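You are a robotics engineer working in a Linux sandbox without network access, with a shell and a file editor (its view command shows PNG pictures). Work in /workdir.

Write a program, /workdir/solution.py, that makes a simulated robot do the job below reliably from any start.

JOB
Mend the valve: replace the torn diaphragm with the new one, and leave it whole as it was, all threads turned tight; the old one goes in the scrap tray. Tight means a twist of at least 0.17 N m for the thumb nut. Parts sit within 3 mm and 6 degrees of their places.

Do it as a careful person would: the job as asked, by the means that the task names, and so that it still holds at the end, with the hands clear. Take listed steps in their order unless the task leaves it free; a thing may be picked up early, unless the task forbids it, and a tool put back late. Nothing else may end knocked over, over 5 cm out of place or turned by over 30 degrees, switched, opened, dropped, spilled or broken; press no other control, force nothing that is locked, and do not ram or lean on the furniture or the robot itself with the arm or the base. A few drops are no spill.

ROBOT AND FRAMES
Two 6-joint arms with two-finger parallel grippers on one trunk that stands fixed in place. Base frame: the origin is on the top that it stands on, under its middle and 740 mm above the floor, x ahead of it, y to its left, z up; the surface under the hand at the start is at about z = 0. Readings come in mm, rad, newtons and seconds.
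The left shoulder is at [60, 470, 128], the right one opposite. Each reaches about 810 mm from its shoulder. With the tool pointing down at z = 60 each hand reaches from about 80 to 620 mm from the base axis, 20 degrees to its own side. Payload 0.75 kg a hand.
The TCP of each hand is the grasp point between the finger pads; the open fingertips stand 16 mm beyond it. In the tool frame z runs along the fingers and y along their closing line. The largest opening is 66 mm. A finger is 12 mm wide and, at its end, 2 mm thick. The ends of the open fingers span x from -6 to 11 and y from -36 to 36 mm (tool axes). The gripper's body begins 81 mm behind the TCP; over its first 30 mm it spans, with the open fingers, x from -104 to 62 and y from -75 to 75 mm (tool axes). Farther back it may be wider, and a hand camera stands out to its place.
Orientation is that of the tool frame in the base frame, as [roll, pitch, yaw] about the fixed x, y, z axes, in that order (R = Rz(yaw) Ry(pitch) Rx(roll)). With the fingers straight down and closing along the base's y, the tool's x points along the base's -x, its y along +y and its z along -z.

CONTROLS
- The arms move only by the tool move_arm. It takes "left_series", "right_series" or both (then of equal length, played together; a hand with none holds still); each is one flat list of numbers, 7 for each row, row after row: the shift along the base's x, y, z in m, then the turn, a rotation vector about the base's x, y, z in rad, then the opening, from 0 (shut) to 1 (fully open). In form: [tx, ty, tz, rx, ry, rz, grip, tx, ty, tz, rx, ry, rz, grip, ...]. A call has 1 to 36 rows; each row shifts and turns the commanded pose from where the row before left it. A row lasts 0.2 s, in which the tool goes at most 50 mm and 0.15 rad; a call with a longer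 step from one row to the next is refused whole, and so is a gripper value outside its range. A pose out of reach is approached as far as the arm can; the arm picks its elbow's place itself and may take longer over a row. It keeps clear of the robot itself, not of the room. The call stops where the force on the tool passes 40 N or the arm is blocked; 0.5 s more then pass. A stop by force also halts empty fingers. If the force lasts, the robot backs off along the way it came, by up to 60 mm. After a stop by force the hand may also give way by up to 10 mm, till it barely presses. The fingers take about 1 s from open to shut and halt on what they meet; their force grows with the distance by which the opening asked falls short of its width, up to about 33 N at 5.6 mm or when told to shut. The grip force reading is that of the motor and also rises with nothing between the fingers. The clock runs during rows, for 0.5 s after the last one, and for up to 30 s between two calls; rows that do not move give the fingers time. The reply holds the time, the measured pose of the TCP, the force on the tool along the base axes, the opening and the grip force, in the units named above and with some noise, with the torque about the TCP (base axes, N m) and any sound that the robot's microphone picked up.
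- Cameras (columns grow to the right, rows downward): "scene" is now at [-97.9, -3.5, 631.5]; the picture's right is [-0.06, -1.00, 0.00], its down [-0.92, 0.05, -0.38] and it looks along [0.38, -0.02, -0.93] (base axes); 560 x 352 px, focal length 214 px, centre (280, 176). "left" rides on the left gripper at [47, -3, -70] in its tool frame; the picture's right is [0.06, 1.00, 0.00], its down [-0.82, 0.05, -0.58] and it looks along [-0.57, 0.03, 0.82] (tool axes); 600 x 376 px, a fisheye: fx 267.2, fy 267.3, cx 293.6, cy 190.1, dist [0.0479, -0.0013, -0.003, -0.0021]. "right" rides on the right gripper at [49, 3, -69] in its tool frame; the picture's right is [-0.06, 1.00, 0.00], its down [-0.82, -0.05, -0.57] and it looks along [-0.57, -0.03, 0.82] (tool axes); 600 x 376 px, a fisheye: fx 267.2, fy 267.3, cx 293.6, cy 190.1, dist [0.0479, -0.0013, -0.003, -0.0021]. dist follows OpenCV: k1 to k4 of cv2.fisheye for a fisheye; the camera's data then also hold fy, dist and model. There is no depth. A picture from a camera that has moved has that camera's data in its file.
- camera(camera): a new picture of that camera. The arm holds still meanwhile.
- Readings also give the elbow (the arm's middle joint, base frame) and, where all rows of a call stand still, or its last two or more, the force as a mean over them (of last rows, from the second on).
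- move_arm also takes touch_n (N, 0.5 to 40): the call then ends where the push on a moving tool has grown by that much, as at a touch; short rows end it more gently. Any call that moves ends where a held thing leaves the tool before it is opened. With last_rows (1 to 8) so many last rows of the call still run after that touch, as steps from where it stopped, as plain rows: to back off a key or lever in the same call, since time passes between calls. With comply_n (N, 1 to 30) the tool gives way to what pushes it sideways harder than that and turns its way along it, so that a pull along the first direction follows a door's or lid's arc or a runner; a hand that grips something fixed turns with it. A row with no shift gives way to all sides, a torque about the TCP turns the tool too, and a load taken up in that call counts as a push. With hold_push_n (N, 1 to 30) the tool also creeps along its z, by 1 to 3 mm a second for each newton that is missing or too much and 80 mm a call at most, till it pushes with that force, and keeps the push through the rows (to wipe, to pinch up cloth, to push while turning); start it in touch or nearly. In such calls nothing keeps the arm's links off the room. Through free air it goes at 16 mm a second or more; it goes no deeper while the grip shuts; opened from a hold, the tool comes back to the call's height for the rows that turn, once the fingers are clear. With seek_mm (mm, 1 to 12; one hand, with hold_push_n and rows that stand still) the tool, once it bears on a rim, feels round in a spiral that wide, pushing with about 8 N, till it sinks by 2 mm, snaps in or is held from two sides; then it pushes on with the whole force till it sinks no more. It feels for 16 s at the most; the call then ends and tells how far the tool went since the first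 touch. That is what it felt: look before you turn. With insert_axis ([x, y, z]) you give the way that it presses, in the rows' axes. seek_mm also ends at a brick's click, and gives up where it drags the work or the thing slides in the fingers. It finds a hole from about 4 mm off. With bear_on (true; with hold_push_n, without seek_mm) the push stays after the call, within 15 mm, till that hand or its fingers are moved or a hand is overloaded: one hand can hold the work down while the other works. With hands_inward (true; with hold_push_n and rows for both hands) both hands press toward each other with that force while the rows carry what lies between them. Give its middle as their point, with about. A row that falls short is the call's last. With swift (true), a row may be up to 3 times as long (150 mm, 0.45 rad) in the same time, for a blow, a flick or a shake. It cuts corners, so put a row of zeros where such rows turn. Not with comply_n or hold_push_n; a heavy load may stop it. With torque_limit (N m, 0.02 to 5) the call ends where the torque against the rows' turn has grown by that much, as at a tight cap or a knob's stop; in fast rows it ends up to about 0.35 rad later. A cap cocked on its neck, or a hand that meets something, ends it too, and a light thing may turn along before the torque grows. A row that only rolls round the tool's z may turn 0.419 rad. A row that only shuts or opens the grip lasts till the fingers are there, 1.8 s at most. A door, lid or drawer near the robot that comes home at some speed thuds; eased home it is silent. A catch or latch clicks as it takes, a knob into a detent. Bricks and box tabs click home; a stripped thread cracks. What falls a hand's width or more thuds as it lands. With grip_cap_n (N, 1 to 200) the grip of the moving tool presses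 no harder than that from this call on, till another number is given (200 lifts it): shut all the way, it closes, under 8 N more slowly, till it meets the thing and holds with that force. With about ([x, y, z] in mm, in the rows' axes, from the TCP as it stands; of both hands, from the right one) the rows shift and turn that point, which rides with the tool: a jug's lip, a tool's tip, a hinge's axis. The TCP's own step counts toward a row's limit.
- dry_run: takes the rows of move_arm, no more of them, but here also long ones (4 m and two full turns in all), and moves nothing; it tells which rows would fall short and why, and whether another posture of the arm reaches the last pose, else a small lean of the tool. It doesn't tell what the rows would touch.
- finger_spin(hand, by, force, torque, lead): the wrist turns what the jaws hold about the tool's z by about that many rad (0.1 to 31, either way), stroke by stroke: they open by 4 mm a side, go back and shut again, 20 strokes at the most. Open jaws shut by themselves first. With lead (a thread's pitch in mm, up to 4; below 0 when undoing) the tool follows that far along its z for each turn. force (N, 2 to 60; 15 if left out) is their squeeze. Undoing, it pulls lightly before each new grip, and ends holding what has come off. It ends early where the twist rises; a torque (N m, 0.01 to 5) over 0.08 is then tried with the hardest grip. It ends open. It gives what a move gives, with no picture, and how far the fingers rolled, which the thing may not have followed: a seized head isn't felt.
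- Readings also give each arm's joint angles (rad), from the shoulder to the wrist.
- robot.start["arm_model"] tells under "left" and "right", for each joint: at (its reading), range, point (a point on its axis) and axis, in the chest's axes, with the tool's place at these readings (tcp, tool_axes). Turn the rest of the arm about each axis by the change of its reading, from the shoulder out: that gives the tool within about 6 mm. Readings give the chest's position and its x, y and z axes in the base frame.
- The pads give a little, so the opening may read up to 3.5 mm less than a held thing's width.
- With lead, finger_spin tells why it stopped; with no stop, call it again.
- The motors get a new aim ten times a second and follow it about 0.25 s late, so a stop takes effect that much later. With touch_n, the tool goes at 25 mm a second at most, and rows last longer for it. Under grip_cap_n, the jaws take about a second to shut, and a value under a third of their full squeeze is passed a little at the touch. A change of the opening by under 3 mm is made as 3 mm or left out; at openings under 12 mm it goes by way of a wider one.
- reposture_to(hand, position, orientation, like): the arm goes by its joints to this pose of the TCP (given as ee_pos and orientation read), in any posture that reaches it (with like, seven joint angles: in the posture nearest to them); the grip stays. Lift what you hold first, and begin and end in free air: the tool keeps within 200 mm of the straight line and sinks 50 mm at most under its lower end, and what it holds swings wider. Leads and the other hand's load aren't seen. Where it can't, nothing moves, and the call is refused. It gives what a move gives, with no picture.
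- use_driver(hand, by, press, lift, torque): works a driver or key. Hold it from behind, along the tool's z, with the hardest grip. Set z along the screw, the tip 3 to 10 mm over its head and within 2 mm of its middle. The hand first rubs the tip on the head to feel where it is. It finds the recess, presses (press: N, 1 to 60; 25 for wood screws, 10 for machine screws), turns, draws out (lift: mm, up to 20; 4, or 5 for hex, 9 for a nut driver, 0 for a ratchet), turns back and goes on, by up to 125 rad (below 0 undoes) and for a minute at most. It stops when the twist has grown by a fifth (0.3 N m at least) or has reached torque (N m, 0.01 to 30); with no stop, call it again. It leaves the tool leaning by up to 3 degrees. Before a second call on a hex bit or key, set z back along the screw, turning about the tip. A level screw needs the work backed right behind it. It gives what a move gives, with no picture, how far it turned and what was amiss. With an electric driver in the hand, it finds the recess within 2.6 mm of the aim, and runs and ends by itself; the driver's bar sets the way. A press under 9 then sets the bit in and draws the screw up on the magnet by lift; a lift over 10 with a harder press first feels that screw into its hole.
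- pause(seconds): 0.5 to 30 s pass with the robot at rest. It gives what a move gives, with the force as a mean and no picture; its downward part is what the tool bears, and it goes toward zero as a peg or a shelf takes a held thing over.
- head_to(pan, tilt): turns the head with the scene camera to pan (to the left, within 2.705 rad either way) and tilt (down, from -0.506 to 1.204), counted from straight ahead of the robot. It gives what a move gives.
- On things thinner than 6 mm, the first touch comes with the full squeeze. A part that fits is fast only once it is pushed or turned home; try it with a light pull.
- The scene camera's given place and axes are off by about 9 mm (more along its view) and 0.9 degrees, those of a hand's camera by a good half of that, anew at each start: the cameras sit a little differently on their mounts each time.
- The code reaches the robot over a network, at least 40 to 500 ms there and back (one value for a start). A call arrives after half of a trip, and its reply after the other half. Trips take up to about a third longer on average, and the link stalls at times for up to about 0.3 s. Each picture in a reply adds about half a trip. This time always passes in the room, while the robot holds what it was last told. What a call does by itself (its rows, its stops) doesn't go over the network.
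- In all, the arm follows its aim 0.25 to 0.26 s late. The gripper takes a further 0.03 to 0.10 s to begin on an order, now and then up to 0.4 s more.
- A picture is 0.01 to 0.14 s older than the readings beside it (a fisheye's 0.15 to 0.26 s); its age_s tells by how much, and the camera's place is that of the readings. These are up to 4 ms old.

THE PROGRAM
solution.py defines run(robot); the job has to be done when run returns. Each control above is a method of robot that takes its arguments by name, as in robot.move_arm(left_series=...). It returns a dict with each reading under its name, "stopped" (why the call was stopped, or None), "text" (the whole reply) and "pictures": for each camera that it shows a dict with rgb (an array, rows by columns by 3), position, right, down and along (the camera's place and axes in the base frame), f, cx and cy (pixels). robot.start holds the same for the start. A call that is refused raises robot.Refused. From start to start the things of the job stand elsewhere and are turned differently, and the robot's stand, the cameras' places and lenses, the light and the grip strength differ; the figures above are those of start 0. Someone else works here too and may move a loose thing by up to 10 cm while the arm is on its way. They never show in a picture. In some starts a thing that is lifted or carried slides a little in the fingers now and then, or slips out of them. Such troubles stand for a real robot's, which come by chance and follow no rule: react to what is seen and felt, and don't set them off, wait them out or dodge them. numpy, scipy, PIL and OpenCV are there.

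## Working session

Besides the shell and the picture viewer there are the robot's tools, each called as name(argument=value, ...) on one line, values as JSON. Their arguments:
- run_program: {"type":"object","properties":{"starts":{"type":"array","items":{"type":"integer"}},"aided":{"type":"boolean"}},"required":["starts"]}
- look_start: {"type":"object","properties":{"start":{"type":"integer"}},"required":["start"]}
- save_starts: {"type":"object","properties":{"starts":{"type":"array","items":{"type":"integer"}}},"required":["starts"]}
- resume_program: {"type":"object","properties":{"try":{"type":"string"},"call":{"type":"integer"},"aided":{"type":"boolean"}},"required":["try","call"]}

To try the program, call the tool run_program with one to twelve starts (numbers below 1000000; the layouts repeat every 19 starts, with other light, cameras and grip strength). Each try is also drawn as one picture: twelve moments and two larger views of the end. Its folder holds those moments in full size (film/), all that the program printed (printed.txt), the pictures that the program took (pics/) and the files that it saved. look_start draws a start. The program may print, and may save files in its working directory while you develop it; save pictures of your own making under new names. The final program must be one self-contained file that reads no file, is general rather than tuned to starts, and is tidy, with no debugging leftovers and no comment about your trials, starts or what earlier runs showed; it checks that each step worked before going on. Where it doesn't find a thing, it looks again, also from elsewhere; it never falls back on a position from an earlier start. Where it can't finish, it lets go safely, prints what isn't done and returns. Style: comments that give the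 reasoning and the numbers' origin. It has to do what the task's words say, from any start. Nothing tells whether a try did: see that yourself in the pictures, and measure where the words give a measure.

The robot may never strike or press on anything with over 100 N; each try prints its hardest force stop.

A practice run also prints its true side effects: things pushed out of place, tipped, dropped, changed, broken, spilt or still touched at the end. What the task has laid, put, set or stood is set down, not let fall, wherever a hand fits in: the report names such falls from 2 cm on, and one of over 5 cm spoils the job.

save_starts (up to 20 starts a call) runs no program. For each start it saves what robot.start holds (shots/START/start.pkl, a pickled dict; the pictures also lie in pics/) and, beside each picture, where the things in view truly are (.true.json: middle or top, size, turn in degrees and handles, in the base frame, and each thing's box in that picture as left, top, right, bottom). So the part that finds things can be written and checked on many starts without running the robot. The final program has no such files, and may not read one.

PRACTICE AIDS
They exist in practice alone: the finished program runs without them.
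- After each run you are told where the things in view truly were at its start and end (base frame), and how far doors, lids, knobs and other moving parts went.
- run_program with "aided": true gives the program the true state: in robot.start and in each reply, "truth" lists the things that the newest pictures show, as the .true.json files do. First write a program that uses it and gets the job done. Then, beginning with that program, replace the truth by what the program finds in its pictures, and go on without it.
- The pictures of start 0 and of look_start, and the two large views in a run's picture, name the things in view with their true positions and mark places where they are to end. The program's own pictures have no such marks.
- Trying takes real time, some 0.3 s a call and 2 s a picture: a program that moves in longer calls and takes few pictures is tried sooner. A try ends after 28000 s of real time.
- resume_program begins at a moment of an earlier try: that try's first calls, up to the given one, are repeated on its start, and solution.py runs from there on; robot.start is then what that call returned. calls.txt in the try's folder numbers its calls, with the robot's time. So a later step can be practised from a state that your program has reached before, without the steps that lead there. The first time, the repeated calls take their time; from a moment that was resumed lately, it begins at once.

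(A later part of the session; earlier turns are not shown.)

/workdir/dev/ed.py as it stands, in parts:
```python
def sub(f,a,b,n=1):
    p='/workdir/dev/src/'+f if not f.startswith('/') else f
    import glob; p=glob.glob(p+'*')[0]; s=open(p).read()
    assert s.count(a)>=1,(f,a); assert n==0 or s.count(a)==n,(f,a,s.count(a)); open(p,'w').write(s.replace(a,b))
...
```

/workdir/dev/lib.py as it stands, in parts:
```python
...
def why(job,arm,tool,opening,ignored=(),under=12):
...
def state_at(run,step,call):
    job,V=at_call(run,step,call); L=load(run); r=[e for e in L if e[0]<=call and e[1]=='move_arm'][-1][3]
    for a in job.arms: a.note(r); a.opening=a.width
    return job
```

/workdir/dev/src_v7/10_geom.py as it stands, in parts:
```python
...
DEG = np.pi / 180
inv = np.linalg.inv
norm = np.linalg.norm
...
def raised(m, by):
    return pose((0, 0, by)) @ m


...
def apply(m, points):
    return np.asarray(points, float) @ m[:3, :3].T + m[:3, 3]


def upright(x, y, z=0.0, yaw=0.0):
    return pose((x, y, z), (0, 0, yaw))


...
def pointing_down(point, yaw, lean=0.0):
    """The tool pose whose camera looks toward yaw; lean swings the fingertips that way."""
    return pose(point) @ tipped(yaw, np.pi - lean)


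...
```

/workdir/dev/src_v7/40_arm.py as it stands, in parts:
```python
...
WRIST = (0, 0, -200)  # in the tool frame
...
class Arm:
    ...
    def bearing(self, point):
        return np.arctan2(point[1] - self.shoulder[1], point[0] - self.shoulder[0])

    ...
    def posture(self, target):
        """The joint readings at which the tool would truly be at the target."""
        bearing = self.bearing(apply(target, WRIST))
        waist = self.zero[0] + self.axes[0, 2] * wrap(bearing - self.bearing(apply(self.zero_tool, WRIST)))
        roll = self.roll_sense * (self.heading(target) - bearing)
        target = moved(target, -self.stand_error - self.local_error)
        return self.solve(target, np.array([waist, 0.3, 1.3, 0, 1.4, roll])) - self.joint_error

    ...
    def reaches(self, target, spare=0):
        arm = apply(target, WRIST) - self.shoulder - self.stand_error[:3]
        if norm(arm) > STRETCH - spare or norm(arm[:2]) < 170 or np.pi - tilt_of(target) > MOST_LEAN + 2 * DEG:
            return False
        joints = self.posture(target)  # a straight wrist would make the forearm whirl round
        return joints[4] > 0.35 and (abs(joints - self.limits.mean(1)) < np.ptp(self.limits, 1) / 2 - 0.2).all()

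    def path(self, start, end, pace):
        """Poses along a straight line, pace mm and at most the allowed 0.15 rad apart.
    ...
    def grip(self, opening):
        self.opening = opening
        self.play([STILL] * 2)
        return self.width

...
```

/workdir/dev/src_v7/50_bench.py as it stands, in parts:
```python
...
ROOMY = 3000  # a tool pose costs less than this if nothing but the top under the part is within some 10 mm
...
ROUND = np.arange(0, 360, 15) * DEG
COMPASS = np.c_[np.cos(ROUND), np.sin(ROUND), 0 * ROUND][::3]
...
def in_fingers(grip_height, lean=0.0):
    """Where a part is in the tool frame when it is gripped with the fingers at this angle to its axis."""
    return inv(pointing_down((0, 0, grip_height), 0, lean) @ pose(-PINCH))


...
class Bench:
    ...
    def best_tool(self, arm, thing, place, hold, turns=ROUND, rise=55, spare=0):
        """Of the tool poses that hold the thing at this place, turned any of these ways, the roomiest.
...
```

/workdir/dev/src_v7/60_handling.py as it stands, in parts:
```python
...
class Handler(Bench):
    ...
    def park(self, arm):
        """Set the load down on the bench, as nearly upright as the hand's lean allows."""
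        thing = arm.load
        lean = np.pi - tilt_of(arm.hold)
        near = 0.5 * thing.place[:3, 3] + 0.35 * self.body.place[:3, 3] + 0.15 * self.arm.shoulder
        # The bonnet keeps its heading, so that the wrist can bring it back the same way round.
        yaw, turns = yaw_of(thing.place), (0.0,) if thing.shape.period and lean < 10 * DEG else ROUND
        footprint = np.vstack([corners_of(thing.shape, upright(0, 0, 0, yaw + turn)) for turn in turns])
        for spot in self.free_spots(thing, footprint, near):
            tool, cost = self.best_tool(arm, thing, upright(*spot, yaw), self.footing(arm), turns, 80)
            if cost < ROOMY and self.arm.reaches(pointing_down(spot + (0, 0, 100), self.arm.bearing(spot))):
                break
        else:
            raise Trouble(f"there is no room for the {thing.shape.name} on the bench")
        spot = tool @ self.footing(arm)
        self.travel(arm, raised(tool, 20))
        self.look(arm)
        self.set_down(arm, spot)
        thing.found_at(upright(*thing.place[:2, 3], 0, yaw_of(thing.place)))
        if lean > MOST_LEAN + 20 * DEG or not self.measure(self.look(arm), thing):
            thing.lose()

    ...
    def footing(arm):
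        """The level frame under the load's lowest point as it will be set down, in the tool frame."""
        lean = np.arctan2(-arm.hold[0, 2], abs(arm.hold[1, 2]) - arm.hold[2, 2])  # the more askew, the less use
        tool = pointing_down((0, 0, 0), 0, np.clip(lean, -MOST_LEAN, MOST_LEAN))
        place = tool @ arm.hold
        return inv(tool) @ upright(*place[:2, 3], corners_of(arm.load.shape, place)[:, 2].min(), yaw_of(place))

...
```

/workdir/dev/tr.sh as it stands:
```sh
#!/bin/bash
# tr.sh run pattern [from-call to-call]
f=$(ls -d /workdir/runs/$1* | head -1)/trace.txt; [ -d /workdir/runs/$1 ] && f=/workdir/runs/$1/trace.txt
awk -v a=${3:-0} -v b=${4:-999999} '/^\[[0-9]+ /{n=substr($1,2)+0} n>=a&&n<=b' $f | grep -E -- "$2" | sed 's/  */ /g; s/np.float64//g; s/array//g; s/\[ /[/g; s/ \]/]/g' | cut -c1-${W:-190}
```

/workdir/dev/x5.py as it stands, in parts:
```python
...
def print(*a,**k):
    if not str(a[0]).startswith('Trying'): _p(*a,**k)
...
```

```bash
cd /workdir/dev; W=200 ./tr.sh 046_start612 'STEP|valve|calibrated|leaflet' 0 900 | head -20; cat > t39.py <<'E'
from lib import *
job=state_at('046_start612',6,870); a=job.arm; t=job.spring
print(a.side,a.shoulder,a.stand_error,t.place[:3,3],job.stand.place[:3,3])
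hold=in_fingers(t.grip[0])
for turn in ROUND[::2]:
    tool=t.place@upright(0,0,0,turn)@inv(hold)
    arm = apply(tool, WRIST) - a.shoulder - a.stand_error[:3]
    print(round(turn/DEG),a.reaches(tool,12),a.reaches(raised(tool,55),12),a.reaches(raised(tool,100)),norm(arm[:2]).round(),a.posture(tool),why(job,a,tool,32,[t],3))
print(a.limits)
E
python3 t39.py
```

```text
[8 7s] leaflet [410.87 276.58 6.21] 0.863
[8 7s] valve [208.81 167.14 0.] 179.973 6.429
[10 14s] leaflet [410.2 276.11 0.35] 0.863
[28 34s] calibrated [-0.44 0.4 -0.05 0.57 0.15 -1.54] [-3.39 16.08 1.27] [0.47 -0.27 0.11 0. 0.14 0.21]
[48 59s] calibrated [0.01 0.07 -0.11 -0.71 1.51 0.35] [2.94 16.61 0.99] [-0.09 -0.1 0.51 -0.2 0.08 -0.03]
[48 59s] === STEP 1 take off nut 1 cpu 11.093
[154 209s] leaflet [604.36 390.78 -4.69] 0.15
[171 227s] === STEP 2 take off nut 2 cpu 13.033
[317 425s] leaflet [410.23 275.95 0.96] 0.337
[333 442s] === STEP 3 take off nut 3 cpu 15.169
[453 608s] leaflet [634.47 702.86 -2.12] 0.073
[499 676s] leaflet [409.79 275.68 1.07] 0.766
[514 690s] === STEP 4 take off nut 4 cpu 29.57
[678 947s] leaflet [404.41 267.61 9.84] 0.267
[721 1012s] leaflet [418.12 278.77 1.56] 0.627
[737 1030s] === STEP 5 lift off the bonnet cpu 44.96
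[752 1049s] leaflet [405. 268.61 9.16] 0.282
[770 1068s] === STEP 6 take out the spring cpu 46.348
[784 1084s] leaflet [403.52 266.59 11.34] 0.15
[831 1155s] leaflet [403.31 266.4 11.96] 0.127
left [ 60.3 470.  128.1] [ 3.86 16.51 -0.19  0.    0.    0.  ] [176.62 367.21   0.  ] [ 0.89 18.79  0.  ]
0 False False False 166.0 [ 0.84 -0.38  2.69  0.    0.81 -0.72] []
30 False False False 167.0 [ 0.83 -0.37  2.69  0.    0.81 -0.21] []
60 False False False 167.0 [ 0.82 -0.38  2.69  0.    0.81  0.3 ] []
90 False False False 166.0 [ 0.81 -0.38  2.69  0.    0.81  0.82] []
120 False False False 165.0 [ 0.8  -0.39  2.7   0.    0.81  1.34] []
150 False False False 163.0 [ 0.8  -0.39  2.7   0.    0.81  1.86] []
180 False False False 162.0 [ 0.81 -0.4   2.71  0.    0.81  2.39] [('Stand', 4, 'hand1', 2)]
210 False False False 161.0 [ 0.82 -0.4   2.71  0.    0.81  2.92] [('Stand', 4, 'hand1', -17)]
240 False False False 161.0 [ 0.83 -0.4   2.71  0.    0.81 -2.82] [('Stand', 4, 'hand1', -19)]
270 False False False 162.0 [ 0.84 -0.4   2.71  0.    0.81 -2.29] []
300 False False False 163.0 [ 0.84 -0.39  2.7   0.    0.81 -1.76] []
330 False False False 165.0 [ 0.84 -0.38  2.7   0.    0.81 -1.24] []
[[-3.05  3.05]
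 [-1.82  1.22]
 [ 0.03  3.11]
 [-3.05  3.05]
 [-1.83  2.2 ]
 [-3.05  3.05]]
```

```bash
cd /workdir/dev; cat ed.py; cat > /tmp/e.py <<'E'
import sys; sys.path.insert(0,'/workdir/dev')
from ed import *
sub('60','''            tool, cost = self.best_tool(arm, thing, upright(*spot, yaw), self.footing(arm), turns, 80)
            if cost < ROOMY and self.arm.reaches(pointing_down(spot + (0, 0, 100), self.arm.bearing(spot))):
                break
''','''            # It has to be fetched from there again, even if it comes to stand 20 mm aside.
            if all(self.arm.reaches(pointing_down(over, self.arm.bearing(spot)))
                   for over in spot + 20 * COMPASS + (0, 0, 100)):
                tool, cost = self.best_tool(arm, thing, upright(*spot, yaw), self.footing(arm), turns, 80)
                if cost < ROOMY:
                    break
''')
E
python3 /tmp/e.py; ./build.sh x2.py; cat t35.py; cat src/00_head.py src/10_geom.py
```

```text
def sub(f,a,b,n=1):
    p='/workdir/dev/src/'+f if not f.startswith('/') else f
    import glob; p=glob.glob(p+'*')[0]; s=open(p).read()
    assert s.count(a)>=1,(f,a); assert n==0 or s.count(a)==n,(f,a,s.count(a)); open(p,'w').write(s.replace(a,b))
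def cut(f,a,b,new):
    import glob; p=glob.glob('/workdir/dev/src/'+f+'*')[0]; s=open(p).read(); i=s.index(a); j=s.index(b,i+1) if b else len(s); open(p,'w').write(s[:i]+new+s[j:])
from lib import *
import os
for d in sorted(sum((glob.glob(f'/workdir/runs/{p}*') for p in sys.argv[1:]),[])):
    run=d[14:]; L=load(run); S=[e for e in L if e[1]=='state' and e[2]==5]
    if not S: continue
    e=[e for e in L if e[0]>S[0][0] and e[1]=='camera' and e[2]['camera']=='scene'][0]; call=e[0]
    class R:
        start=L[0][3]
        def camera(s,camera): return e[3]
        def head_to(s,**k): pass
    src=open('/workdir/dev/dbg.py').read(); exec(src[src.index('def thaw'):src.index('RESUME=')],globals())
    job=Job(R()); thaw(job,S[0][3]); arm=job.arm; thing=job.bonnet; arm.load=thing; job.misses=[]
    tool,_=job.best_tool(arm,thing,thing.place,in_fingers(50)); arm.hold=inv(tool)@thing.place
    near=0.5*thing.place[:3,3]+.35*job.body.place[:3,3]+.15*arm.shoulder; good=[]
    for spot in job.free_spots(thing,corners_of(Bonnet,upright(0,0,0,yaw_of(thing.place))),near):
        tool,cost=job.best_tool(arm,thing,upright(*spot,yaw_of(thing.place)),job.footing(arm),(0.,),80)
        if cost<ROOMY and arm.reaches(pointing_down(spot+(0,0,100),arm.bearing(spot))): good.append(spot[:2])
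    print(run,job.body.place[:2,3].round(),len(good),good[:1],flush=True)
"""Mend the sprinkler valve.

Undo the four thumb nuts, lift off the bonnet and the spring, put the torn diaphragm in the scrap tray,
put in the new one, and build the valve up again with every nut tight.

Everything is found by laying the outlines of simple shapes on the edges in pictures. The arms' readings
are off by millimetres and degrees, so the valve, which is screwed down, also serves as the landmark from
which each hand's camera tells where that hand truly is. Each step looks at what it has done; a part that
has slipped or been moved is searched for, stood upright and taken again.
"""
import contextlib
import functools
import itertools

import cv2
import numpy as np
from scipy.ndimage import gaussian_filter1d
from scipy.spatial import ConvexHull
from scipy.spatial.transform import Rotation


class Trouble(Exception):
    """A step did not work."""


class NoWay(Trouble):
    """The hand cannot get to a pose."""


# ------------------------------------------------------------------ poses
# A pose is a 4 x 4 matrix in mm; a twist is a shift followed by a rotation vector.

DEG = np.pi / 180
inv = np.linalg.inv
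norm = np.linalg.norm


def pose(shift=(0, 0, 0), turn=(0, 0, 0)):
    m = np.eye(4)
    m[:3, :3] = cv2.Rodrigues(np.array(turn, float))[0]
    m[:3, 3] = shift
    return m


def frame(origin, axes):
    return pose(origin, Rotation.from_matrix(axes).as_rotvec())


def turn_of(m):
    return Rotation.from_matrix(m[:3, :3]).as_rotvec()


def between(a, b):
    """The twist, in the parent's axes and about a's origin, that takes pose a to pose b."""
    return np.r_[b[:3, 3] - a[:3, 3], turn_of(b[:3, :3] @ a[:3, :3].T)]


def moved(m, twist):
    out = pose(turn=twist[3:]) @ m
    out[:3, 3] = m[:3, 3] + twist[:3]
    return out


def raised(m, by):
    return pose((0, 0, by)) @ m


def backed(tool, rise):
    """The tool, drawn back along its fingers till it is this much higher."""
    return tool @ pose((0, 0, rise / tool[2, 2]))


def at_height(m, z):
    return raised(m, z - m[2, 3])


def apply(m, points):
    return np.asarray(points, float) @ m[:3, :3].T + m[:3, 3]


def upright(x, y, z=0.0, yaw=0.0):
    return pose((x, y, z), (0, 0, yaw))


def yaw_of(m):
    """The heading, taken from the y axis so that it serves parts and the tool alike."""
    return np.arctan2(-m[0, 1], m[1, 1])


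def tilt_of(m):
    return np.arccos(np.clip(m[2, 2], -1, 1))


def wrap(angle, period=2 * np.pi):
    return (angle + period / 2) % period - period / 2


def tipped(yaw, tilt):
    return upright(0, 0, 0, yaw) @ pose(turn=(0, tilt, 0))


def pointing_down(point, yaw, lean=0.0):
    """The tool pose whose camera looks toward yaw; lean swings the fingertips that way."""
    return pose(point) @ tipped(yaw, np.pi - lean)


class Solid:
    """A convex body, for telling what hides what and what would bump into what."""

    def __init__(self, corners):
        self.corners = np.array(corners, float)
        self.planes = np.unique(ConvexHull(self.corners).equations.round(5), axis=0)

    def entry(self, eye, points, margin=0.0):
        """How far (0 to 1) along each line from eye to a point the body is met; inf if not."""
        start = self.planes[:, :3] @ eye + self.planes[:, 3] - margin
        slope = (points - eye) @ self.planes[:, :3].T + 1e-9
        cross = -start / slope
        enter = np.where(slope < 0, cross, 0).max(1)
        leave = np.where(slope > 0, cross, 1).min(1)
        return np.where(enter < leave, enter, np.inf)

    def gap(self, corners):
        """The widest gap between one of the faces and a body with these corners; negative if there is none."""
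        return (corners @ self.planes[:, :3].T + self.planes[:, 3]).min(0).max()


def gaps_between(own, others):
    """The gaps between some solids and those of the others that are near; each is given with its place."""
    corners = np.vstack([apply(place, solid.corners) for place, solid in own])
    gaps = [100.0]
    for there, other in others:
        back = inv(there)
        if other.gap(apply(back, corners)) < 25:
            gaps += [max(other.gap(apply(back @ place, solid.corners)),
                         solid.gap(apply(inv(place) @ there, other.corners))) for place, solid in own]
    return np.array(gaps)


def corners_of(shape, place):
    return apply(place, np.vstack([solid.corners for solid in shape.solids]))


def drum(radius, foot, top, x=0.0, y=0.0):
    angles = np.arange(16) * np.pi / 8
    return Solid([(x + radius * np.cos(a), y + radius * np.sin(a), z)
                  for a in angles for z in (foot, top)])


def block(xs, ys, zs):
    return Solid(list(itertools.product(xs, ys, zs)))
```

```bash
cd /workdir/dev; sed -e 's/good=\[\]/good=[]; old=0/' -e 's/if cost<ROOMY and arm.reaches(pointing_down(spot+(0,0,100),arm.bearing(spot))): good.append(spot\[:2\])/old+=bool(cost<ROOMY and arm.reaches(pointing_down(spot+(0,0,100),arm.bearing(spot))))\n        if cost<ROOMY and all(arm.reaches(pointing_down(o,arm.bearing(spot))) for o in spot+20*COMPASS+(0,0,100)): good.append(spot[:2])/' -e 's/len(good),good/old,len(good),good/' t35.py > t40.py; timeout 560 python3 t40.py 040 041
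```

```text
040_start500 [330. 147.] 166 159 [array([280, 380])]
040_start501 [140.  93.] 35 28 [array([-80, 140])]
040_start502 [231. 147.] 74 67 [array([300, 420])]
040_start503 [156.  83.] 23 22 [array([-80, 260])]
040_start504 [208. 143.] 125 118 [array([-20, 200])]
040_start505 [257. 100.] 162 161 [array([260, 360])]
040_start506 [206. 155.] 90 84 [array([-20, 260])]
040_start507 [163.  89.] 26 21 [array([-40, 200])]
040_start508 [151. 139.] 17 17 [array([-80, 140])]
040_start509 [267.  92.] 157 150 [array([300, 340])]
040_start510 [213. 157.] 103 98 [array([-20, 200])]
040_start511 [221. 140.] 94 88 [array([280, 400])]
041_start512 [218. 158.] 102 101 [array([-20, 200])]
041_start513 [267. 102.] 158 152 [array([ 20, 160])]
041_start514 [229.  52.] 105 101 [array([  0, 160])]
041_start515 [209. 156.] 50 44 [array([-80, 260])]
041_start516 [ 101. -144.] 78 78 [array([ 440, -140])]
041_start517 [220. 164.] 61 57 [array([-20, 200])]
041_start518 [167.  87.] 81 81 [array([-60, 200])]
041_start519 [317. 159.] 175 170 [array([ 80, 260])]
041_start520 [168. 116.] 37 37 [array([-60, 220])]
041_start522 [154. 108.] 13 12 [array([-80, 160])]
041_start523 [212. 148.] 104 99 [array([-20, 200])]
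```

run_program(starts=[524,525,526,527,528,529,530,531,532,533,534,535])

```text
start 524: the program ran to its end; ended at 2191 s after 1584 calls; force stops 0; side effects: none; picture: runs/047_start524/film.png
truly, at the start (base frame, mm): new diaphragm middle [384.0, 24.0, 12.0], turned 97.0 degrees; valve bonnet middle [260.0, 100.0, 106.0], turned -90.0 degrees; thumb nut middle [218.0, 142.0, 85.0], turned -90.0 degrees; thumb nut middle [302.0, 142.0, 85.0], turned -90.0 degrees; thumb nut middle [218.0, 58.0, 85.0], turned -90.0 degrees; thumb nut middle [302.0, 58.0, 85.0], turned -90.0 degrees; scrap tray top [197.0, -118.0, 4.0], turned 83.0 degrees; scrap tray middle [197.0, -118.0, 11.0], turned 83.0 degrees; leaflet middle [556.0, 108.0, 133.0], turned -90.0 degrees
truly, at the end (base frame, mm): valve bonnet middle [260.0, 100.0, 106.0], turned -90.0 degrees; thumb nut middle [218.0, 142.0, 86.0], turned -110.0 degrees; thumb nut middle [302.0, 142.0, 86.0], turned -56.0 degrees; thumb nut middle [218.0, 58.0, 86.0], turned -28.0 degrees; thumb nut middle [302.0, 58.0, 86.0], turned -103.0 degrees; torn diaphragm middle [198.0, -115.0, 16.0], turned 54.0 degrees; scrap tray top [198.0, -117.0, 4.0], turned 83.0 degrees
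Trying again: the thumb nut slipped out of the fingers.
Trying again: the thumb nut slipped out of the fingers.
Trying again: the thumb nut slipped out of the fingers.
ALL DONE

start 525: the program ran to its end; ended at 2067 s after 1555 calls; force stops 0; side effects: none; picture: runs/047_start525/film.png
truly, at the start (base frame, mm): new diaphragm middle [169.0, -35.0, 12.0], turned -150.0 degrees; valve bonnet middle [210.0, 150.0, 106.0], turned -90.0 degrees; thumb nut middle [168.0, 192.0, 85.0], turned -90.0 degrees; thumb nut middle [252.0, 192.0, 85.0], turned -90.0 degrees; thumb nut middle [168.0, 108.0, 85.0], turned -90.0 degrees; thumb nut middle [252.0, 108.0, 85.0], turned -90.0 degrees; scrap tray top [180.0, -180.0, 4.0], turned -90.0 degrees; leaflet middle [465.0, 149.0, 133.0], turned -89.0 degrees; scrap tray middle [180.0, -180.0, 11.0], turned -90.0 degrees
truly, at the end (base frame, mm): valve bonnet middle [211.0, 150.0, 106.0], turned -90.0 degrees; thumb nut middle [168.0, 192.0, 86.0], turned -78.0 degrees; thumb nut middle [252.0, 192.0, 86.0], turned -106.0 degrees; thumb nut middle [168.0, 108.0, 86.0], turned -77.0 degrees; thumb nut middle [252.0, 108.0, 86.0], turned 49.0 degrees; torn diaphragm middle [180.0, -177.0, 16.0], turned 61.0 degrees; scrap tray top [181.0, -177.0, 4.0], turned -90.0 degrees; leaflet middle [465.0, 149.0, 133.0], turned -89.0 degrees
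Trying again: the thumb nut is not where it was.
Trying again: the fingers did not get hold of the thumb nut.
ALL DONE

start 526: the program ran to its end; ended at 1849 s after 1355 calls; force stops 0; side effects: none; picture: runs/047_start526/film.png
truly, at the start (base frame, mm): new diaphragm middle [271.0, -164.0, 12.0], turned 29.0 degrees; valve bonnet middle [160.0, 100.0, 106.0], turned -90.0 degrees; thumb nut middle [118.0, 142.0, 85.0], turned -90.0 degrees; thumb nut middle [202.0, 142.0, 85.0], turned -90.0 degrees; thumb nut middle [118.0, 58.0, 85.0], turned -90.0 degrees; thumb nut middle [202.0, 58.0, 85.0], turned -90.0 degrees; scrap tray top [108.0, -133.0, 4.0], turned 15.0 degrees; leaflet middle [383.0, 248.0, 133.0], turned -96.0 degrees; scrap tray middle [108.0, -133.0, 11.0], turned 15.0 degrees
truly, at the end (base frame, mm): valve bonnet middle [159.0, 100.0, 106.0], turned -90.0 degrees; thumb nut middle [118.0, 142.0, 86.0], turned -81.0 degrees; thumb nut middle [202.0, 142.0, 86.0], turned -81.0 degrees; thumb nut middle [118.0, 58.0, 86.0], turned -64.0 degrees; thumb nut middle [202.0, 58.0, 86.0], turned -98.0 degrees; torn diaphragm middle [109.0, -132.0, 16.0], turned -105.0 degrees; scrap tray top [108.0, -134.0, 4.0], turned 15.0 degrees; leaflet middle [383.0, 248.0, 133.0], turned -96.0 degrees
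ALL DONE

start 527: the program ran to its end; ended at 2127 s after 1447 calls; force stops 0; side effects: none; picture: runs/047_start527/film.png
truly, at the start (base frame, mm): new diaphragm middle [243.0, -24.0, 12.0], turned -25.0 degrees; valve bonnet middle [160.0, 150.0, 106.0], turned -90.0 degrees; thumb nut middle [118.0, 192.0, 85.0], turned -90.0 degrees; thumb nut middle [202.0, 192.0, 85.0], turned -90.0 degrees; thumb nut middle [118.0, 108.0, 85.0], turned -90.0 degrees; thumb nut middle [202.0, 108.0, 85.0], turned -90.0 degrees; scrap tray top [130.0, -180.0, 4.0], turned -90.0 degrees; leaflet middle [363.0, 319.0, 133.0], turned -100.0 degrees
truly, at the end (base frame, mm): valve bonnet middle [160.0, 150.0, 106.0], turned -89.0 degrees; thumb nut middle [118.0, 192.0, 86.0], turned -71.0 degrees; thumb nut middle [202.0, 192.0, 86.0], turned -80.0 degrees; thumb nut middle [118.0, 108.0, 86.0], turned -77.0 degrees; thumb nut middle [202.0, 108.0, 86.0], turned -112.0 degrees; torn diaphragm middle [130.0, -182.0, 16.0], turned -128.0 degrees; scrap tray top [129.0, -180.0, 4.0], turned -90.0 degrees; leaflet middle [363.0, 319.0, 133.0], turned -100.0 degrees
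ALL DONE

start 528: the program ran to its end; ended at 2253 s after 1648 calls; force stops 0; side effects: none; picture: runs/047_start528/film.png
truly, at the start (base frame, mm): new diaphragm middle [366.0, 129.0, 12.0], turned 38.0 degrees; valve bonnet middle [260.0, 100.0, 106.0], turned -90.0 degrees; thumb nut middle [218.0, 142.0, 85.0], turned -90.0 degrees; thumb nut middle [302.0, 142.0, 85.0], turned -90.0 degrees; thumb nut middle [218.0, 58.0, 85.0], turned -90.0 degrees; thumb nut middle [302.0, 58.0, 85.0], turned -90.0 degrees; scrap tray top [220.0, -136.0, 4.0], turned 79.0 degrees; scrap tray middle [220.0, -136.0, 11.0], turned 79.0 degrees; leaflet middle [540.0, 164.0, 133.0], turned -86.0 degrees
truly, at the end (base frame, mm): valve bonnet middle [261.0, 99.0, 106.0], turned -90.0 degrees; thumb nut middle [218.0, 142.0, 86.0], turned -78.0 degrees; thumb nut middle [302.0, 142.0, 86.0], turned -93.0 degrees; thumb nut middle [218.0, 58.0, 86.0], turned -79.0 degrees; thumb nut middle [302.0, 58.0, 86.0], turned -103.0 degrees; torn diaphragm middle [219.0, -135.0, 16.0], turned 48.0 degrees; scrap tray top [220.0, -137.0, 4.0], turned 79.0 degrees
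Trying again: the spring is not where it was.
Trying again: the spring did not stay in its place.
ALL DONE

start 529: the program ran to its end; ended at 2237 s after 1487 calls; force stops 0; side effects: none; picture: runs/047_start529/film.png
truly, at the start (base frame, mm): new diaphragm middle [325.0, 127.0, 12.0], turned 158.0 degrees; valve bonnet middle [210.0, 150.0, 106.0], turned -90.0 degrees; thumb nut middle [168.0, 192.0, 85.0], turned -90.0 degrees; thumb nut middle [252.0, 192.0, 85.0], turned -90.0 degrees; thumb nut middle [168.0, 108.0, 85.0], turned -90.0 degrees; thumb nut middle [252.0, 108.0, 85.0], turned -90.0 degrees; scrap tray top [180.0, -180.0, 4.0], turned -90.0 degrees; leaflet middle [490.0, 182.0, 133.0], turned -89.0 degrees; scrap tray middle [180.0, -180.0, 11.0], turned -90.0 degrees
truly, at the end (base frame, mm): valve bonnet middle [211.0, 151.0, 106.0], turned -90.0 degrees; thumb nut middle [168.0, 192.0, 86.0], turned -68.0 degrees; thumb nut middle [252.0, 192.0, 86.0], turned -76.0 degrees; thumb nut middle [168.0, 108.0, 86.0], turned -125.0 degrees; thumb nut middle [252.0, 108.0, 86.0], turned -105.0 degrees; torn diaphragm middle [180.0, -175.0, 16.0], turned 60.0 degrees; scrap tray top [181.0, -176.0, 4.0], turned -90.0 degrees; leaflet middle [490.0, 182.0, 133.0], turned -89.0 degrees
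ALL DONE

start 530: the program ran to its end; ended at 2309 s after 1521 calls; force stops 0; side effects: none; picture: runs/047_start530/film.png
truly, at the start (base frame, mm): new diaphragm middle [266.0, -46.0, 12.0], turned -142.0 degrees; valve bonnet middle [210.0, 150.0, 106.0], turned -90.0 degrees; thumb nut middle [168.0, 192.0, 85.0], turned -90.0 degrees; thumb nut middle [252.0, 192.0, 85.0], turned -90.0 degrees; thumb nut middle [168.0, 108.0, 85.0], turned -90.0 degrees; thumb nut middle [252.0, 108.0, 85.0], turned -90.0 degrees; scrap tray top [180.0, -180.0, 4.0], turned -90.0 degrees; leaflet middle [474.0, 274.0, 133.0], turned -93.0 degrees; scrap tray middle [180.0, -180.0, 11.0], turned -90.0 degrees
truly, at the end (base frame, mm): valve bonnet middle [210.0, 149.0, 106.0], turned -90.0 degrees; thumb nut middle [168.0, 192.0, 86.0], turned -81.0 degrees; thumb nut middle [252.0, 192.0, 86.0], turned 7.0 degrees; thumb nut middle [168.0, 108.0, 86.0], turned -127.0 degrees; thumb nut middle [252.0, 108.0, 86.0], turned -30.0 degrees; torn diaphragm middle [179.0, -178.0, 16.0], turned -125.0 degrees; scrap tray top [180.0, -177.0, 4.0], turned -90.0 degrees; leaflet middle [474.0, 274.0, 133.0], turned -93.0 degrees
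Trying again: the spring did not stay in its place.
ALL DONE

start 531: the program ran to its end; ended at 2051 s after 1540 calls; force stops 0; side effects: none; picture: runs/047_start531/film.png
truly, at the start (base frame, mm): new diaphragm middle [154.0, -58.0, 12.0], turned -20.0 degrees; valve bonnet middle [210.0, 150.0, 106.0], turned -90.0 degrees; thumb nut middle [168.0, 192.0, 85.0], turned -90.0 degrees; thumb nut middle [252.0, 192.0, 85.0], turned -90.0 degrees; thumb nut middle [168.0, 108.0, 85.0], turned -90.0 degrees; thumb nut middle [252.0, 108.0, 85.0], turned -90.0 degrees; scrap tray top [180.0, -180.0, 4.0], turned -90.0 degrees; leaflet middle [466.0, 85.0, 133.0], turned -82.0 degrees; scrap tray middle [180.0, -180.0, 11.0], turned -90.0 degrees
truly, at the end (base frame, mm): valve bonnet middle [211.0, 150.0, 106.0], turned -90.0 degrees; thumb nut middle [168.0, 192.0, 86.0], turned -80.0 degrees; thumb nut middle [252.0, 192.0, 86.0], turned 12.0 degrees; thumb nut middle [168.0, 108.0, 86.0], turned -120.0 degrees; thumb nut middle [252.0, 108.0, 86.0], turned -105.0 degrees; torn diaphragm middle [182.0, -183.0, 16.0], turned -132.0 degrees; scrap tray top [180.0, -181.0, 4.0], turned -90.0 degrees
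Trying again: the spring did not stay in its place.
ALL DONE

start 532: the program ran to its end; ended at 2078 s after 1488 calls; force stops 0; side effects: none; picture: runs/047_start532/film.png
truly, at the start (base frame, mm): new diaphragm middle [143.0, 216.0, 12.0], turned 10.0 degrees; valve bonnet middle [260.0, 100.0, 106.0], turned -90.0 degrees; thumb nut middle [218.0, 142.0, 85.0], turned -90.0 degrees; thumb nut middle [302.0, 142.0, 85.0], turned -90.0 degrees; thumb nut middle [218.0, 58.0, 85.0], turned -90.0 degrees; thumb nut middle [302.0, 58.0, 85.0], turned -90.0 degrees; scrap tray top [227.0, -143.0, 4.0], turned -54.0 degrees; leaflet middle [495.0, 97.0, 133.0], turned -92.0 degrees
truly, at the end (base frame, mm): valve bonnet middle [260.0, 100.0, 106.0], turned -90.0 degrees; thumb nut middle [218.0, 142.0, 86.0], turned -78.0 degrees; thumb nut middle [302.0, 142.0, 86.0], turned -90.0 degrees; thumb nut middle [218.0, 58.0, 86.0], turned -75.0 degrees; thumb nut middle [302.0, 58.0, 86.0], turned -105.0 degrees; torn diaphragm middle [227.0, -142.0, 16.0], turned 96.0 degrees; scrap tray top [227.0, -144.0, 4.0], turned -54.0 degrees
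Trying again: the bonnet is not where it was.
ALL DONE

start 533: the program ran to its end; ended at 2179 s after 1535 calls; force stops 0; side effects: none; picture: runs/047_start533/film.png
truly, at the start (base frame, mm): new diaphragm middle [101.0, -89.0, 12.0], turned 87.0 degrees; valve bonnet middle [210.0, 50.0, 106.0], turned -90.0 degrees; thumb nut middle [168.0, 92.0, 85.0], turned -90.0 degrees; thumb nut middle [252.0, 92.0, 85.0], turned -90.0 degrees; thumb nut middle [168.0, 8.0, 85.0], turned -90.0 degrees; thumb nut middle [252.0, 8.0, 85.0], turned -90.0 degrees; scrap tray top [151.0, -244.0, 4.0], turned 60.0 degrees; leaflet middle [458.0, 190.0, 133.0], turned -77.0 degrees; scrap tray middle [151.0, -244.0, 11.0], turned 60.0 degrees
truly, at the end (base frame, mm): valve bonnet middle [209.0, 50.0, 106.0], turned -90.0 degrees; thumb nut middle [168.0, 92.0, 86.0], turned -173.0 degrees; thumb nut middle [252.0, 92.0, 86.0], turned -79.0 degrees; thumb nut middle [168.0, 8.0, 86.0], turned -123.0 degrees; thumb nut middle [252.0, 8.0, 86.0], turned -110.0 degrees; torn diaphragm middle [150.0, -250.0, 16.0], turned -106.0 degrees; scrap tray top [151.0, -245.0, 4.0], turned 60.0 degrees; leaflet middle [458.0, 190.0, 133.0], turned -77.0 degrees; scrap tray middle [151.0, -245.0, 11.0], turned 60.0 degrees
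ALL DONE

start 534: the program ran to its end; ended at 2504 s after 1506 calls; force stops 0; side effects: none; picture: runs/047_start534/film.png
truly, at the start (base frame, mm): new diaphragm middle [33.0, 138.0, 12.0], turned 1.0 degrees; valve bonnet middle [210.0, 150.0, 106.0], turned -90.0 degrees; thumb nut middle [168.0, 192.0, 85.0], turned -90.0 degrees; thumb nut middle [252.0, 192.0, 85.0], turned -90.0 degrees; thumb nut middle [168.0, 108.0, 85.0], turned -90.0 degrees; thumb nut middle [252.0, 108.0, 85.0], turned -90.0 degrees; scrap tray top [180.0, -180.0, 4.0], turned -90.0 degrees; leaflet middle [452.0, 220.0, 133.0], turned -87.0 degrees; scrap tray middle [180.0, -180.0, 11.0], turned -90.0 degrees
truly, at the end (base frame, mm): valve bonnet middle [209.0, 149.0, 106.0], turned -90.0 degrees; thumb nut middle [168.0, 192.0, 86.0], turned -80.0 degrees; thumb nut middle [252.0, 192.0, 86.0], turned 10.0 degrees; thumb nut middle [168.0, 108.0, 86.0], turned 88.0 degrees; thumb nut middle [252.0, 108.0, 86.0], turned -119.0 degrees; torn diaphragm middle [178.0, -177.0, 16.0], turned 60.0 degrees; scrap tray top [180.0, -178.0, 4.0], turned -90.0 degrees; leaflet middle [452.0, 220.0, 133.0], turned -87.0 degrees; scrap tray middle [180.0, -178.0, 11.0], turned -90.0 degrees
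Trying again: the thumb nut is not where it was.
ALL DONE

start 535: the program ran to its end; ended at 1949 s after 1474 calls; force stops 0; side effects: none; picture: runs/047_start535/film.png
truly, at the start (base frame, mm): new diaphragm middle [313.0, -44.0, 12.0], turned 87.0 degrees; valve bonnet middle [90.0, -150.0, 106.0], turned 90.0 degrees; thumb nut middle [132.0, -192.0, 85.0], turned 90.0 degrees; thumb nut middle [48.0, -192.0, 85.0], turned 90.0 degrees; thumb nut middle [132.0, -108.0, 85.0], turned 90.0 degrees; thumb nut middle [48.0, -108.0, 85.0], turned 90.0 degrees; scrap tray top [120.0, 180.0, 4.0], turned 90.0 degrees
truly, at the end (base frame, mm): valve bonnet middle [90.0, -151.0, 106.0], turned 90.0 degrees; thumb nut middle [132.0, -192.0, 86.0], turned 54.0 degrees; thumb nut middle [48.0, -192.0, 86.0], turned 101.0 degrees; thumb nut middle [132.0, -108.0, 86.0], turned 109.0 degrees; thumb nut middle [48.0, -108.0, 86.0], turned 52.0 degrees; torn diaphragm middle [118.0, 185.0, 16.0], turned -59.0 degrees; scrap tray top [120.0, 180.0, 4.0], turned 90.0 degrees
Trying again: the bonnet slipped out of the fingers.
ALL DONE
```

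```bash
cd /workdir/dev; for s in 528 530 531; do echo == $s; a=$(grep -m1 'STEP 9 ' ../runs/047_start$s/trace.txt | cut -c2- | cut -d' ' -f1); b=$(grep -m1 'STEP 10 ' ../runs/047_start$s/trace.txt | cut -c2- | cut -d' ' -f1); W=170 ./tr.sh 047_start$s 'measure|TROUBLE|MOUTH|SEAT|hold|examine|  is|aim' $((a-3)) $b; done; grep -l "did not stay" ../runs/04*/printed.txt
```

```text
== 528
[802 1057s] aim left [-0.21 0.04 -0.08 -0.02 -0.07 0.02] 0.878 90
[802 1057s] measure new diaphragm [0.07 0.52 -1.03 -0.37 -0.27 -0.] 0.97 [254.86 100.65 62.97] 
[808 1064s] measure spring [0. 0. 0. 0. 0. 0.] 0.0 [79.08 228.83 0.04] 
[808 1064s] TROUBLE the spring is not where it was
[814 1072s] aim left [-0.01 -0.18 -0.79 0.36 -0.11 0.18] 0.836 128
[833 1098s] aim left [-2.48 1. -0.31 0.36 0.13 0.31] 0.347 196
[833 1098s] measure thumb nut [0.19 1.47 -0.33 0.15 -0.23 -0.] 0.944 [139.02 125.11 -1.31] 
[833 1098s] examine spring [81. 136. 0.] [(0, (0.95)), (179, (0.82))]
[833 1098s] is [0. 0. 1.] 
[837 1111s] measure spring [-0.7 0.31 -0.09 0.22 -0.08 0.01] 0.769 [77.45 140.94 0.85] 
[843 1119s] hold spring [-1.2 -0. 2.38 0.41 -1.36 0.01] 0.964 [1.68 -0.06 29.9] 
[847 1123s] hold spring [-2.29 -0.56 2.64 -0.41 -0.96 -0.02] 0.852 [-0.61 -0.62 32.54] 
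[861 1138s] MOUTH spring [-1.23 0.24 13.53 0.86 0.62 -0.] 
[867 1144s] SEAT [-1.19 0.75 -4.43 1.3 0.52 -0.06] [-0.2 -1.3 0.7] 
[871 1148s] aim left [0.48 -0.05 -0.08 0.16 0.04 -0.03] 0.783 120
[871 1148s] measure spring [-2.52 3.13 -0.03 -0.39 0.5 -0.] 0.579 [252.28 103.26 69.97] 
[871 1148s] TROUBLE the spring did not stay in its place
[877 1154s] aim left [0.04 -1.04 -0.51 0.1 -0.02 0.14] 0.807 214
[880 1157s] aim left [0.14 -0.18 0.14 0.16 0.07 0.1] 0.893 215
[883 1160s] aim left [0.17 -0.01 -0.09 0.02 0.05 0.04] 0.794 214
[888 1166s] aim left [0.37 0.32 -0.4 -0.13 0.19 -0.14] 0.757 156
[891 1169s] aim left [0.25 0.07 -0.41 0.05 0.08 -0.03] 0.756 213
[894 1172s] aim left [-0.09 0.11 -0.53 0.12 -0.07 -0.07] 0.828 164
[894 1172s] examine spring [256. 99. 70.] [(0, (0.85)), (18, (0.5))]
[894 1172s] is [0. 0. 1.] 
[898 1187s] aim left [-0.3 -0.56 0.24 0.09 -0.08 0.03] 0.792 109
[905 1196s] hold spring [-0.34 -0.29 1.13 0.66 -0.22 0.01] 0.679 [2.14 -0.28 28.71] 
[909 1199s] hold spring [-3.39 0.49 3.4 -0.57 -1.46 -0.02] 0.84 [-1.26 0.21 32.1] 
[920 1210s] MOUTH spring [-2.21 2.77 12.75 1.3 1.07 -0.3] 
[925 1216s] SEAT [0.32 -0.26 -3.37 0.79 0.29 0.01] [-0.5 -1.2 1.5] 
[929 1220s] aim left [-0.13 0.13 -0.13 -0.16 0.05 -0.13] 0.777 120
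[929 1220s] measure spring [-0.72 2.29 -0.4 -0.49 -0.36 -0.02] 0.816 [254.07 102.42 69.6] 
== 530
[772 1138s] aim left [0.12 0.22 -0.15 -0.05 -0. 0.04] 0.862 146
[772 1138s] measure new diaphragm [0.05 0.75 -0.96 -0.4 -0.17 -0.] 0.971 [212.99 160.8 63.04] 
[777 1144s] measure spring [-0.81 -0.87 -0.02 -0.29 0.75 0.03] 0.865 [211.5 366.75 0.01] 
[782 1151s] hold spring [-1.81 0.24 1.23 -0.06 -1.06 -0.] 0.935 [1.61 0.13 28.31] 
[786 1156s] aim left [-0.09 -0.35 0.11 0.2 0.06 -0.02] 0.885 104
[786 1156s] hold spring [-1.27 -0.13 0.95 -0.21 -0.3 -0.01] 0.758 [0.33 0. 29.25] 
[798 1170s] MOUTH spring [-0.18 2.26 13.51 1.42 0.95 0.2] 
[803 1176s] SEAT [0.01 -0.22 -4.26 1.02 0.31 -0.22] [-0.3 0.1 3.9] 
[807 1181s] aim left [-0.17 0.11 0.08 -0.14 -0.04 -0.03] 0.852 149
[807 1181s] measure spring [-2.05 2.22 -0.07 -0.37 0.43 -0.02] 0.703 [210.89 162.27 69.93] 
[807 1181s] TROUBLE the spring did not stay in its place
[813 1188s] aim left [-0.14 -0.79 -0.12 0.05 -0.16 0.08] 0.885 219
[816 1192s] aim left [0.38 -0.56 -0.45 0.16 0.01 -0.1] 0.911 191
[819 1195s] aim left [-0.29 0.1 -0.23 -0.06 -0.04 -0.06] 0.847 215
[824 1201s] aim left [0.08 0.24 0.41 0.07 0.07 -0.19] 0.891 175
[827 1205s] aim left [-0.23 0.1 0.22 0.07 -0.13 -0.15] 0.829 180
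[830 1208s] aim left [0.44 0.29 -0.49 -0.07 0.21 -0.1] 0.871 180
[830 1208s] examine spring [216. 162. 70.] [(0, (0.91))]
[830 1208s] is [0. 0. 1.] 
[833 1223s] aim left [0.19 0.3 -0.1 0. 0.07 0.03] 0.867 149
[840 1233s] aim left [-0.45 -0.23 0.06 0.04 -0.07 0.04] 0.893 113
[840 1233s] hold spring [-1.64 -0.05 1.78 -2.16 1.56 0.02] 0.639 [1.88 -0.03 28.59] 
[844 1236s] aim left [0.44 -0.07 -0.1 0.03 0.11 0.] 0.893 112
[844 1236s] hold spring [-3.08 1.44 5.4 0.77 -2.82 0.02] 0.875 [-1.2 1.41 33.98] 
[854 1248s] MOUTH spring [0.77 2.29 12.41 0.99 0.38 0.28] 
[862 1257s] SEAT [1.34 -1.1 -3.37 1.11 0.39 0.04] [3.1 -2.5 10.3] 
[866 1261s] aim left [-0.03 -0.08 0.07 0.02 -0.03 -0.1] 0.879 139
[866 1261s] measure spring [-0.1 0.64 -0.22 0.12 -0.61 0.] 0.806 [212.84 160.69 69.78] 
== 531
[777 993s] aim left [0.48 -0.36 -0.24 0.08 0.14 0.12] 0.77 138
[777 993s] measure new diaphragm [0.12 0.49 -0.99 -0.72 -0.37 0.01] 0.914 [213.52 159.01 63.01] 
[782 999s] measure spring [-1.98 0.86 -0.14 1.01 -1.12 0.01] 0.75 [211.52 368.76 -0.06] 
[789 1007s] hold spring [-1.13 -0.05 1.31 0.42 -0.92 0.] 0.844 [2.81 -0.08 28.31] 
[793 1012s] aim left [-0.1 0.26 0.15 0.1 -0.02 0.17] 0.978 93
[793 1012s] hold spring [-3.6 0.15 3.64 -0.58 -1.53 -0.02] 0.862 [-0.78 0.07 31.95] 
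[806 1025s] MOUTH spring [0.45 2.13 13.53 1.04 0.46 -0.02] 
[811 1030s] SEAT [0.16 -0.83 -3.58 0.79 0.35 0.03] [0. 0.4 1.2] 
[815 1034s] aim left [-0.04 -0.14 -0.26 0.02 0.02 -0.26] 0.756 131
[815 1034s] measure spring [-0.29 3.02 -0.17 -0.07 -1.22 -0.01] 0.73 [213.11 161.54 69.83] 
[815 1034s] TROUBLE the spring did not stay in its place
[821 1040s] aim left [1.08 -1.29 -0.1 0.09 0.04 0.01] 0.791 214
[824 1042s] aim left [0.64 0.06 -0.49 -0.01 0.17 0.04] 0.808 220
[827 1045s] aim left [-0.01 0.14 -0.01 -0.05 0.03 -0.05] 0.824 216
[832 1051s] aim left [0.43 -0.09 0.59 0.16 0. -0.03] 0.863 166
[835 1054s] aim left [0.47 0.41 0.15 -0.05 0. 0.11] 0.667 126
[838 1057s] aim left [0.2 0.14 0.5 -0.07 0.06 0.] 0.874 127
[838 1057s] examine spring [256. 202. 70.] [(90, (0.14)), (40, (0.03))]
[841 1067s] aim left [-0.26 0.16 -0.19 0.12 0.12 0.35] 0.792 159
[844 1070s] aim left [-0.71 -0.46 -0.35 0.22 -0.11 -0.13] 0.775 214
[847 1072s] aim left [0.23 0.17 -0.26 -0.13 0.12 0.07] 0.875 170
[847 1072s] examine spring [219. 159. 70.] [(0, (0.9)), (21, (0.47))]
[847 1072s] is [0. 0. 1.] 
[851 1088s] aim left [0.06 -0.03 0.35 -0.11 -0.06 0.13] 0.762 122
[858 1097s] aim left [0.21 0.13 -0.04 -0.03 0.19 0.04] 0.775 102
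[858 1097s] hold spring [1.59 -0.7 -0.86 -0.13 0.51 0.] 0.845 [4.9 -0.72 26.4] 
[861 1098s] aim left [-0.48 -0.08 0.11 0.09 -0.34 -0.14] 0.897 98
[861 1098s] hold spring [-3.91 0.63 4.16 -0.15 -1.58 -0.] 0.733 [0.99 -0.09 30.57] 
[876 1114s] MOUTH spring [0.26 0.2 13.22 1.2 0.09 0.34] 
[880 1118s] SEAT [-0.48 0.4 -2.66 0.66 0.45 -0.28] [-0.6 -0.4 0.3] 
[884 1122s] aim left [0.15 -0.22 -0.06 -0.05 0.2 0.02] 0.777 130
[884 1122s] measure spring [-0.42 2.41 -0.29 -0.31 -0.48 0.01] 0.757 [212.97 160.93 69.71] 
../runs/041_start512/printed.txt
../runs/047_start528/printed.txt
../runs/047_start530/printed.txt
../runs/047_start531/printed.txt
```

```bash
cd /workdir/dev; n=$(grep -m1 'did not get hold' ../runs/047_start525/trace.txt | cut -c2- | cut -d' ' -f1); W=170 ./tr.sh 047_start525 'measure|TROUBLE|closed|carrier|hold|examine|  is|aim|STEP|settle' $((n-50)) $((n+40))
```

```text
[1083 1421s] reply move_arm {'stopped': 'stopped in row 14 (left hand): the torque grew by the amount asked; the commanded pose is now the measured one'}
[1088 1426s] aim left [-0.07 0.19 -0.06 0.16 -0.26 0.26] 0.922 103
[1088 1426s] === STEP 13 screw on nut 3 cpu 28.291
[1088 1426s] carrier left 180.0 940.486
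[1093 1434s] measure thumb nut [0. 0. 0. 0. 0. 0.] 0.0 [99.58 102.81 -1.3] 
[1093 1434s] TROUBLE the thumb nut is not where it was
[1099 1443s] aim left [-0.37 0.07 0.23 -0.24 -0.23 -0.2] 0.861 166
[1102 1446s] aim left [0.57 -1.22 0.69 0.11 0.04 0.02] 0.867 262
[1105 1448s] aim left [0.72 -0.2 -0.03 0.02 -0.01 -0.21] 0.899 169
[1121 1472s] aim left [-1.27 0.1 -0.59 -0.13 -0.43 -0.3] 0.84 120
[1121 1472s] examine thumb nut [72. 38. 0.] [(0, (0.94)), (180, (0.71))]
[1121 1472s] is [0. 0. 1.] 
[1121 1472s] carrier None None inf
[1121 1472s] carrier left 159.0 2287.12
[1126 1488s] measure thumb nut [0.43 -0.01 -0.02 0.33 0.09 -0.] 1.0 [70.26 43.09 -0.83] 
[1126 1488s] settle 0 [-0.38 -0.36 0. 0.09 0.15 -0.06]
[1128 1490s] settle 1 [0.01 -5.54 -10.72 -0.1 -0.14 -0.06]
[1129 1492s] closed thumb nut 0.0 [-0.1 1.8 0.9] [0.01 -5.54 -10.62 -0.1 -0.14 -0.06]
[1129 1492s] TROUBLE the fingers did not get hold of the thumb nut
[1131 1494s] carrier None None inf
[1131 1494s] carrier left 152.0 2512.995
[1137 1504s] measure thumb nut [0.41 -0.1 0.33 0.11 -0.29 -0.] 1.0 [70.67 42.99 -0.5] 
[1137 1504s] settle 0 [-0.1 -1.04 0. 0.07 0.11 -0.23]
[1139 1507s] settle 1 [-0.04 -0.37 0.97 -0.11 0.27 0.29]
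[1140 1508s] closed thumb nut 23.2 [-0.5 0. 3.7] [-0.03 -0.39 0.99 -0.04 0.33 0.44]
[1142 1510s] hold thumb nut [-0.1 0.08 0.28 -0.14 0.07 0.07] 1.0 [7.31 0.1 21.8] 
[1150 1522s] hold thumb nut [-0.12 0.03 0.19 -0.04 -0.16 0.02] 1.0 [7.18 0.14 21.99] 
[1151 1523s] settle 1 [-0.01 -0.9 -0.64 0.07 0.19 -0.14]
[1161 1533s] measure thumb nut [-0.28 0.07 -1.23 0.06 0.1 -0.] 0.986 [101.36 145.19 -1.23] 
[1161 1533s] carrier left 180.0 2409.036
[1167 1540s] measure thumb nut [0.27 -0.6 0.03 -0.35 -0.12 -0.01] 0.986 [101.63 144.59 -1.21] 
[1167 1540s] settle 0 [-1.11 -0.55 0. 0.24 0.05 -0.41]
```

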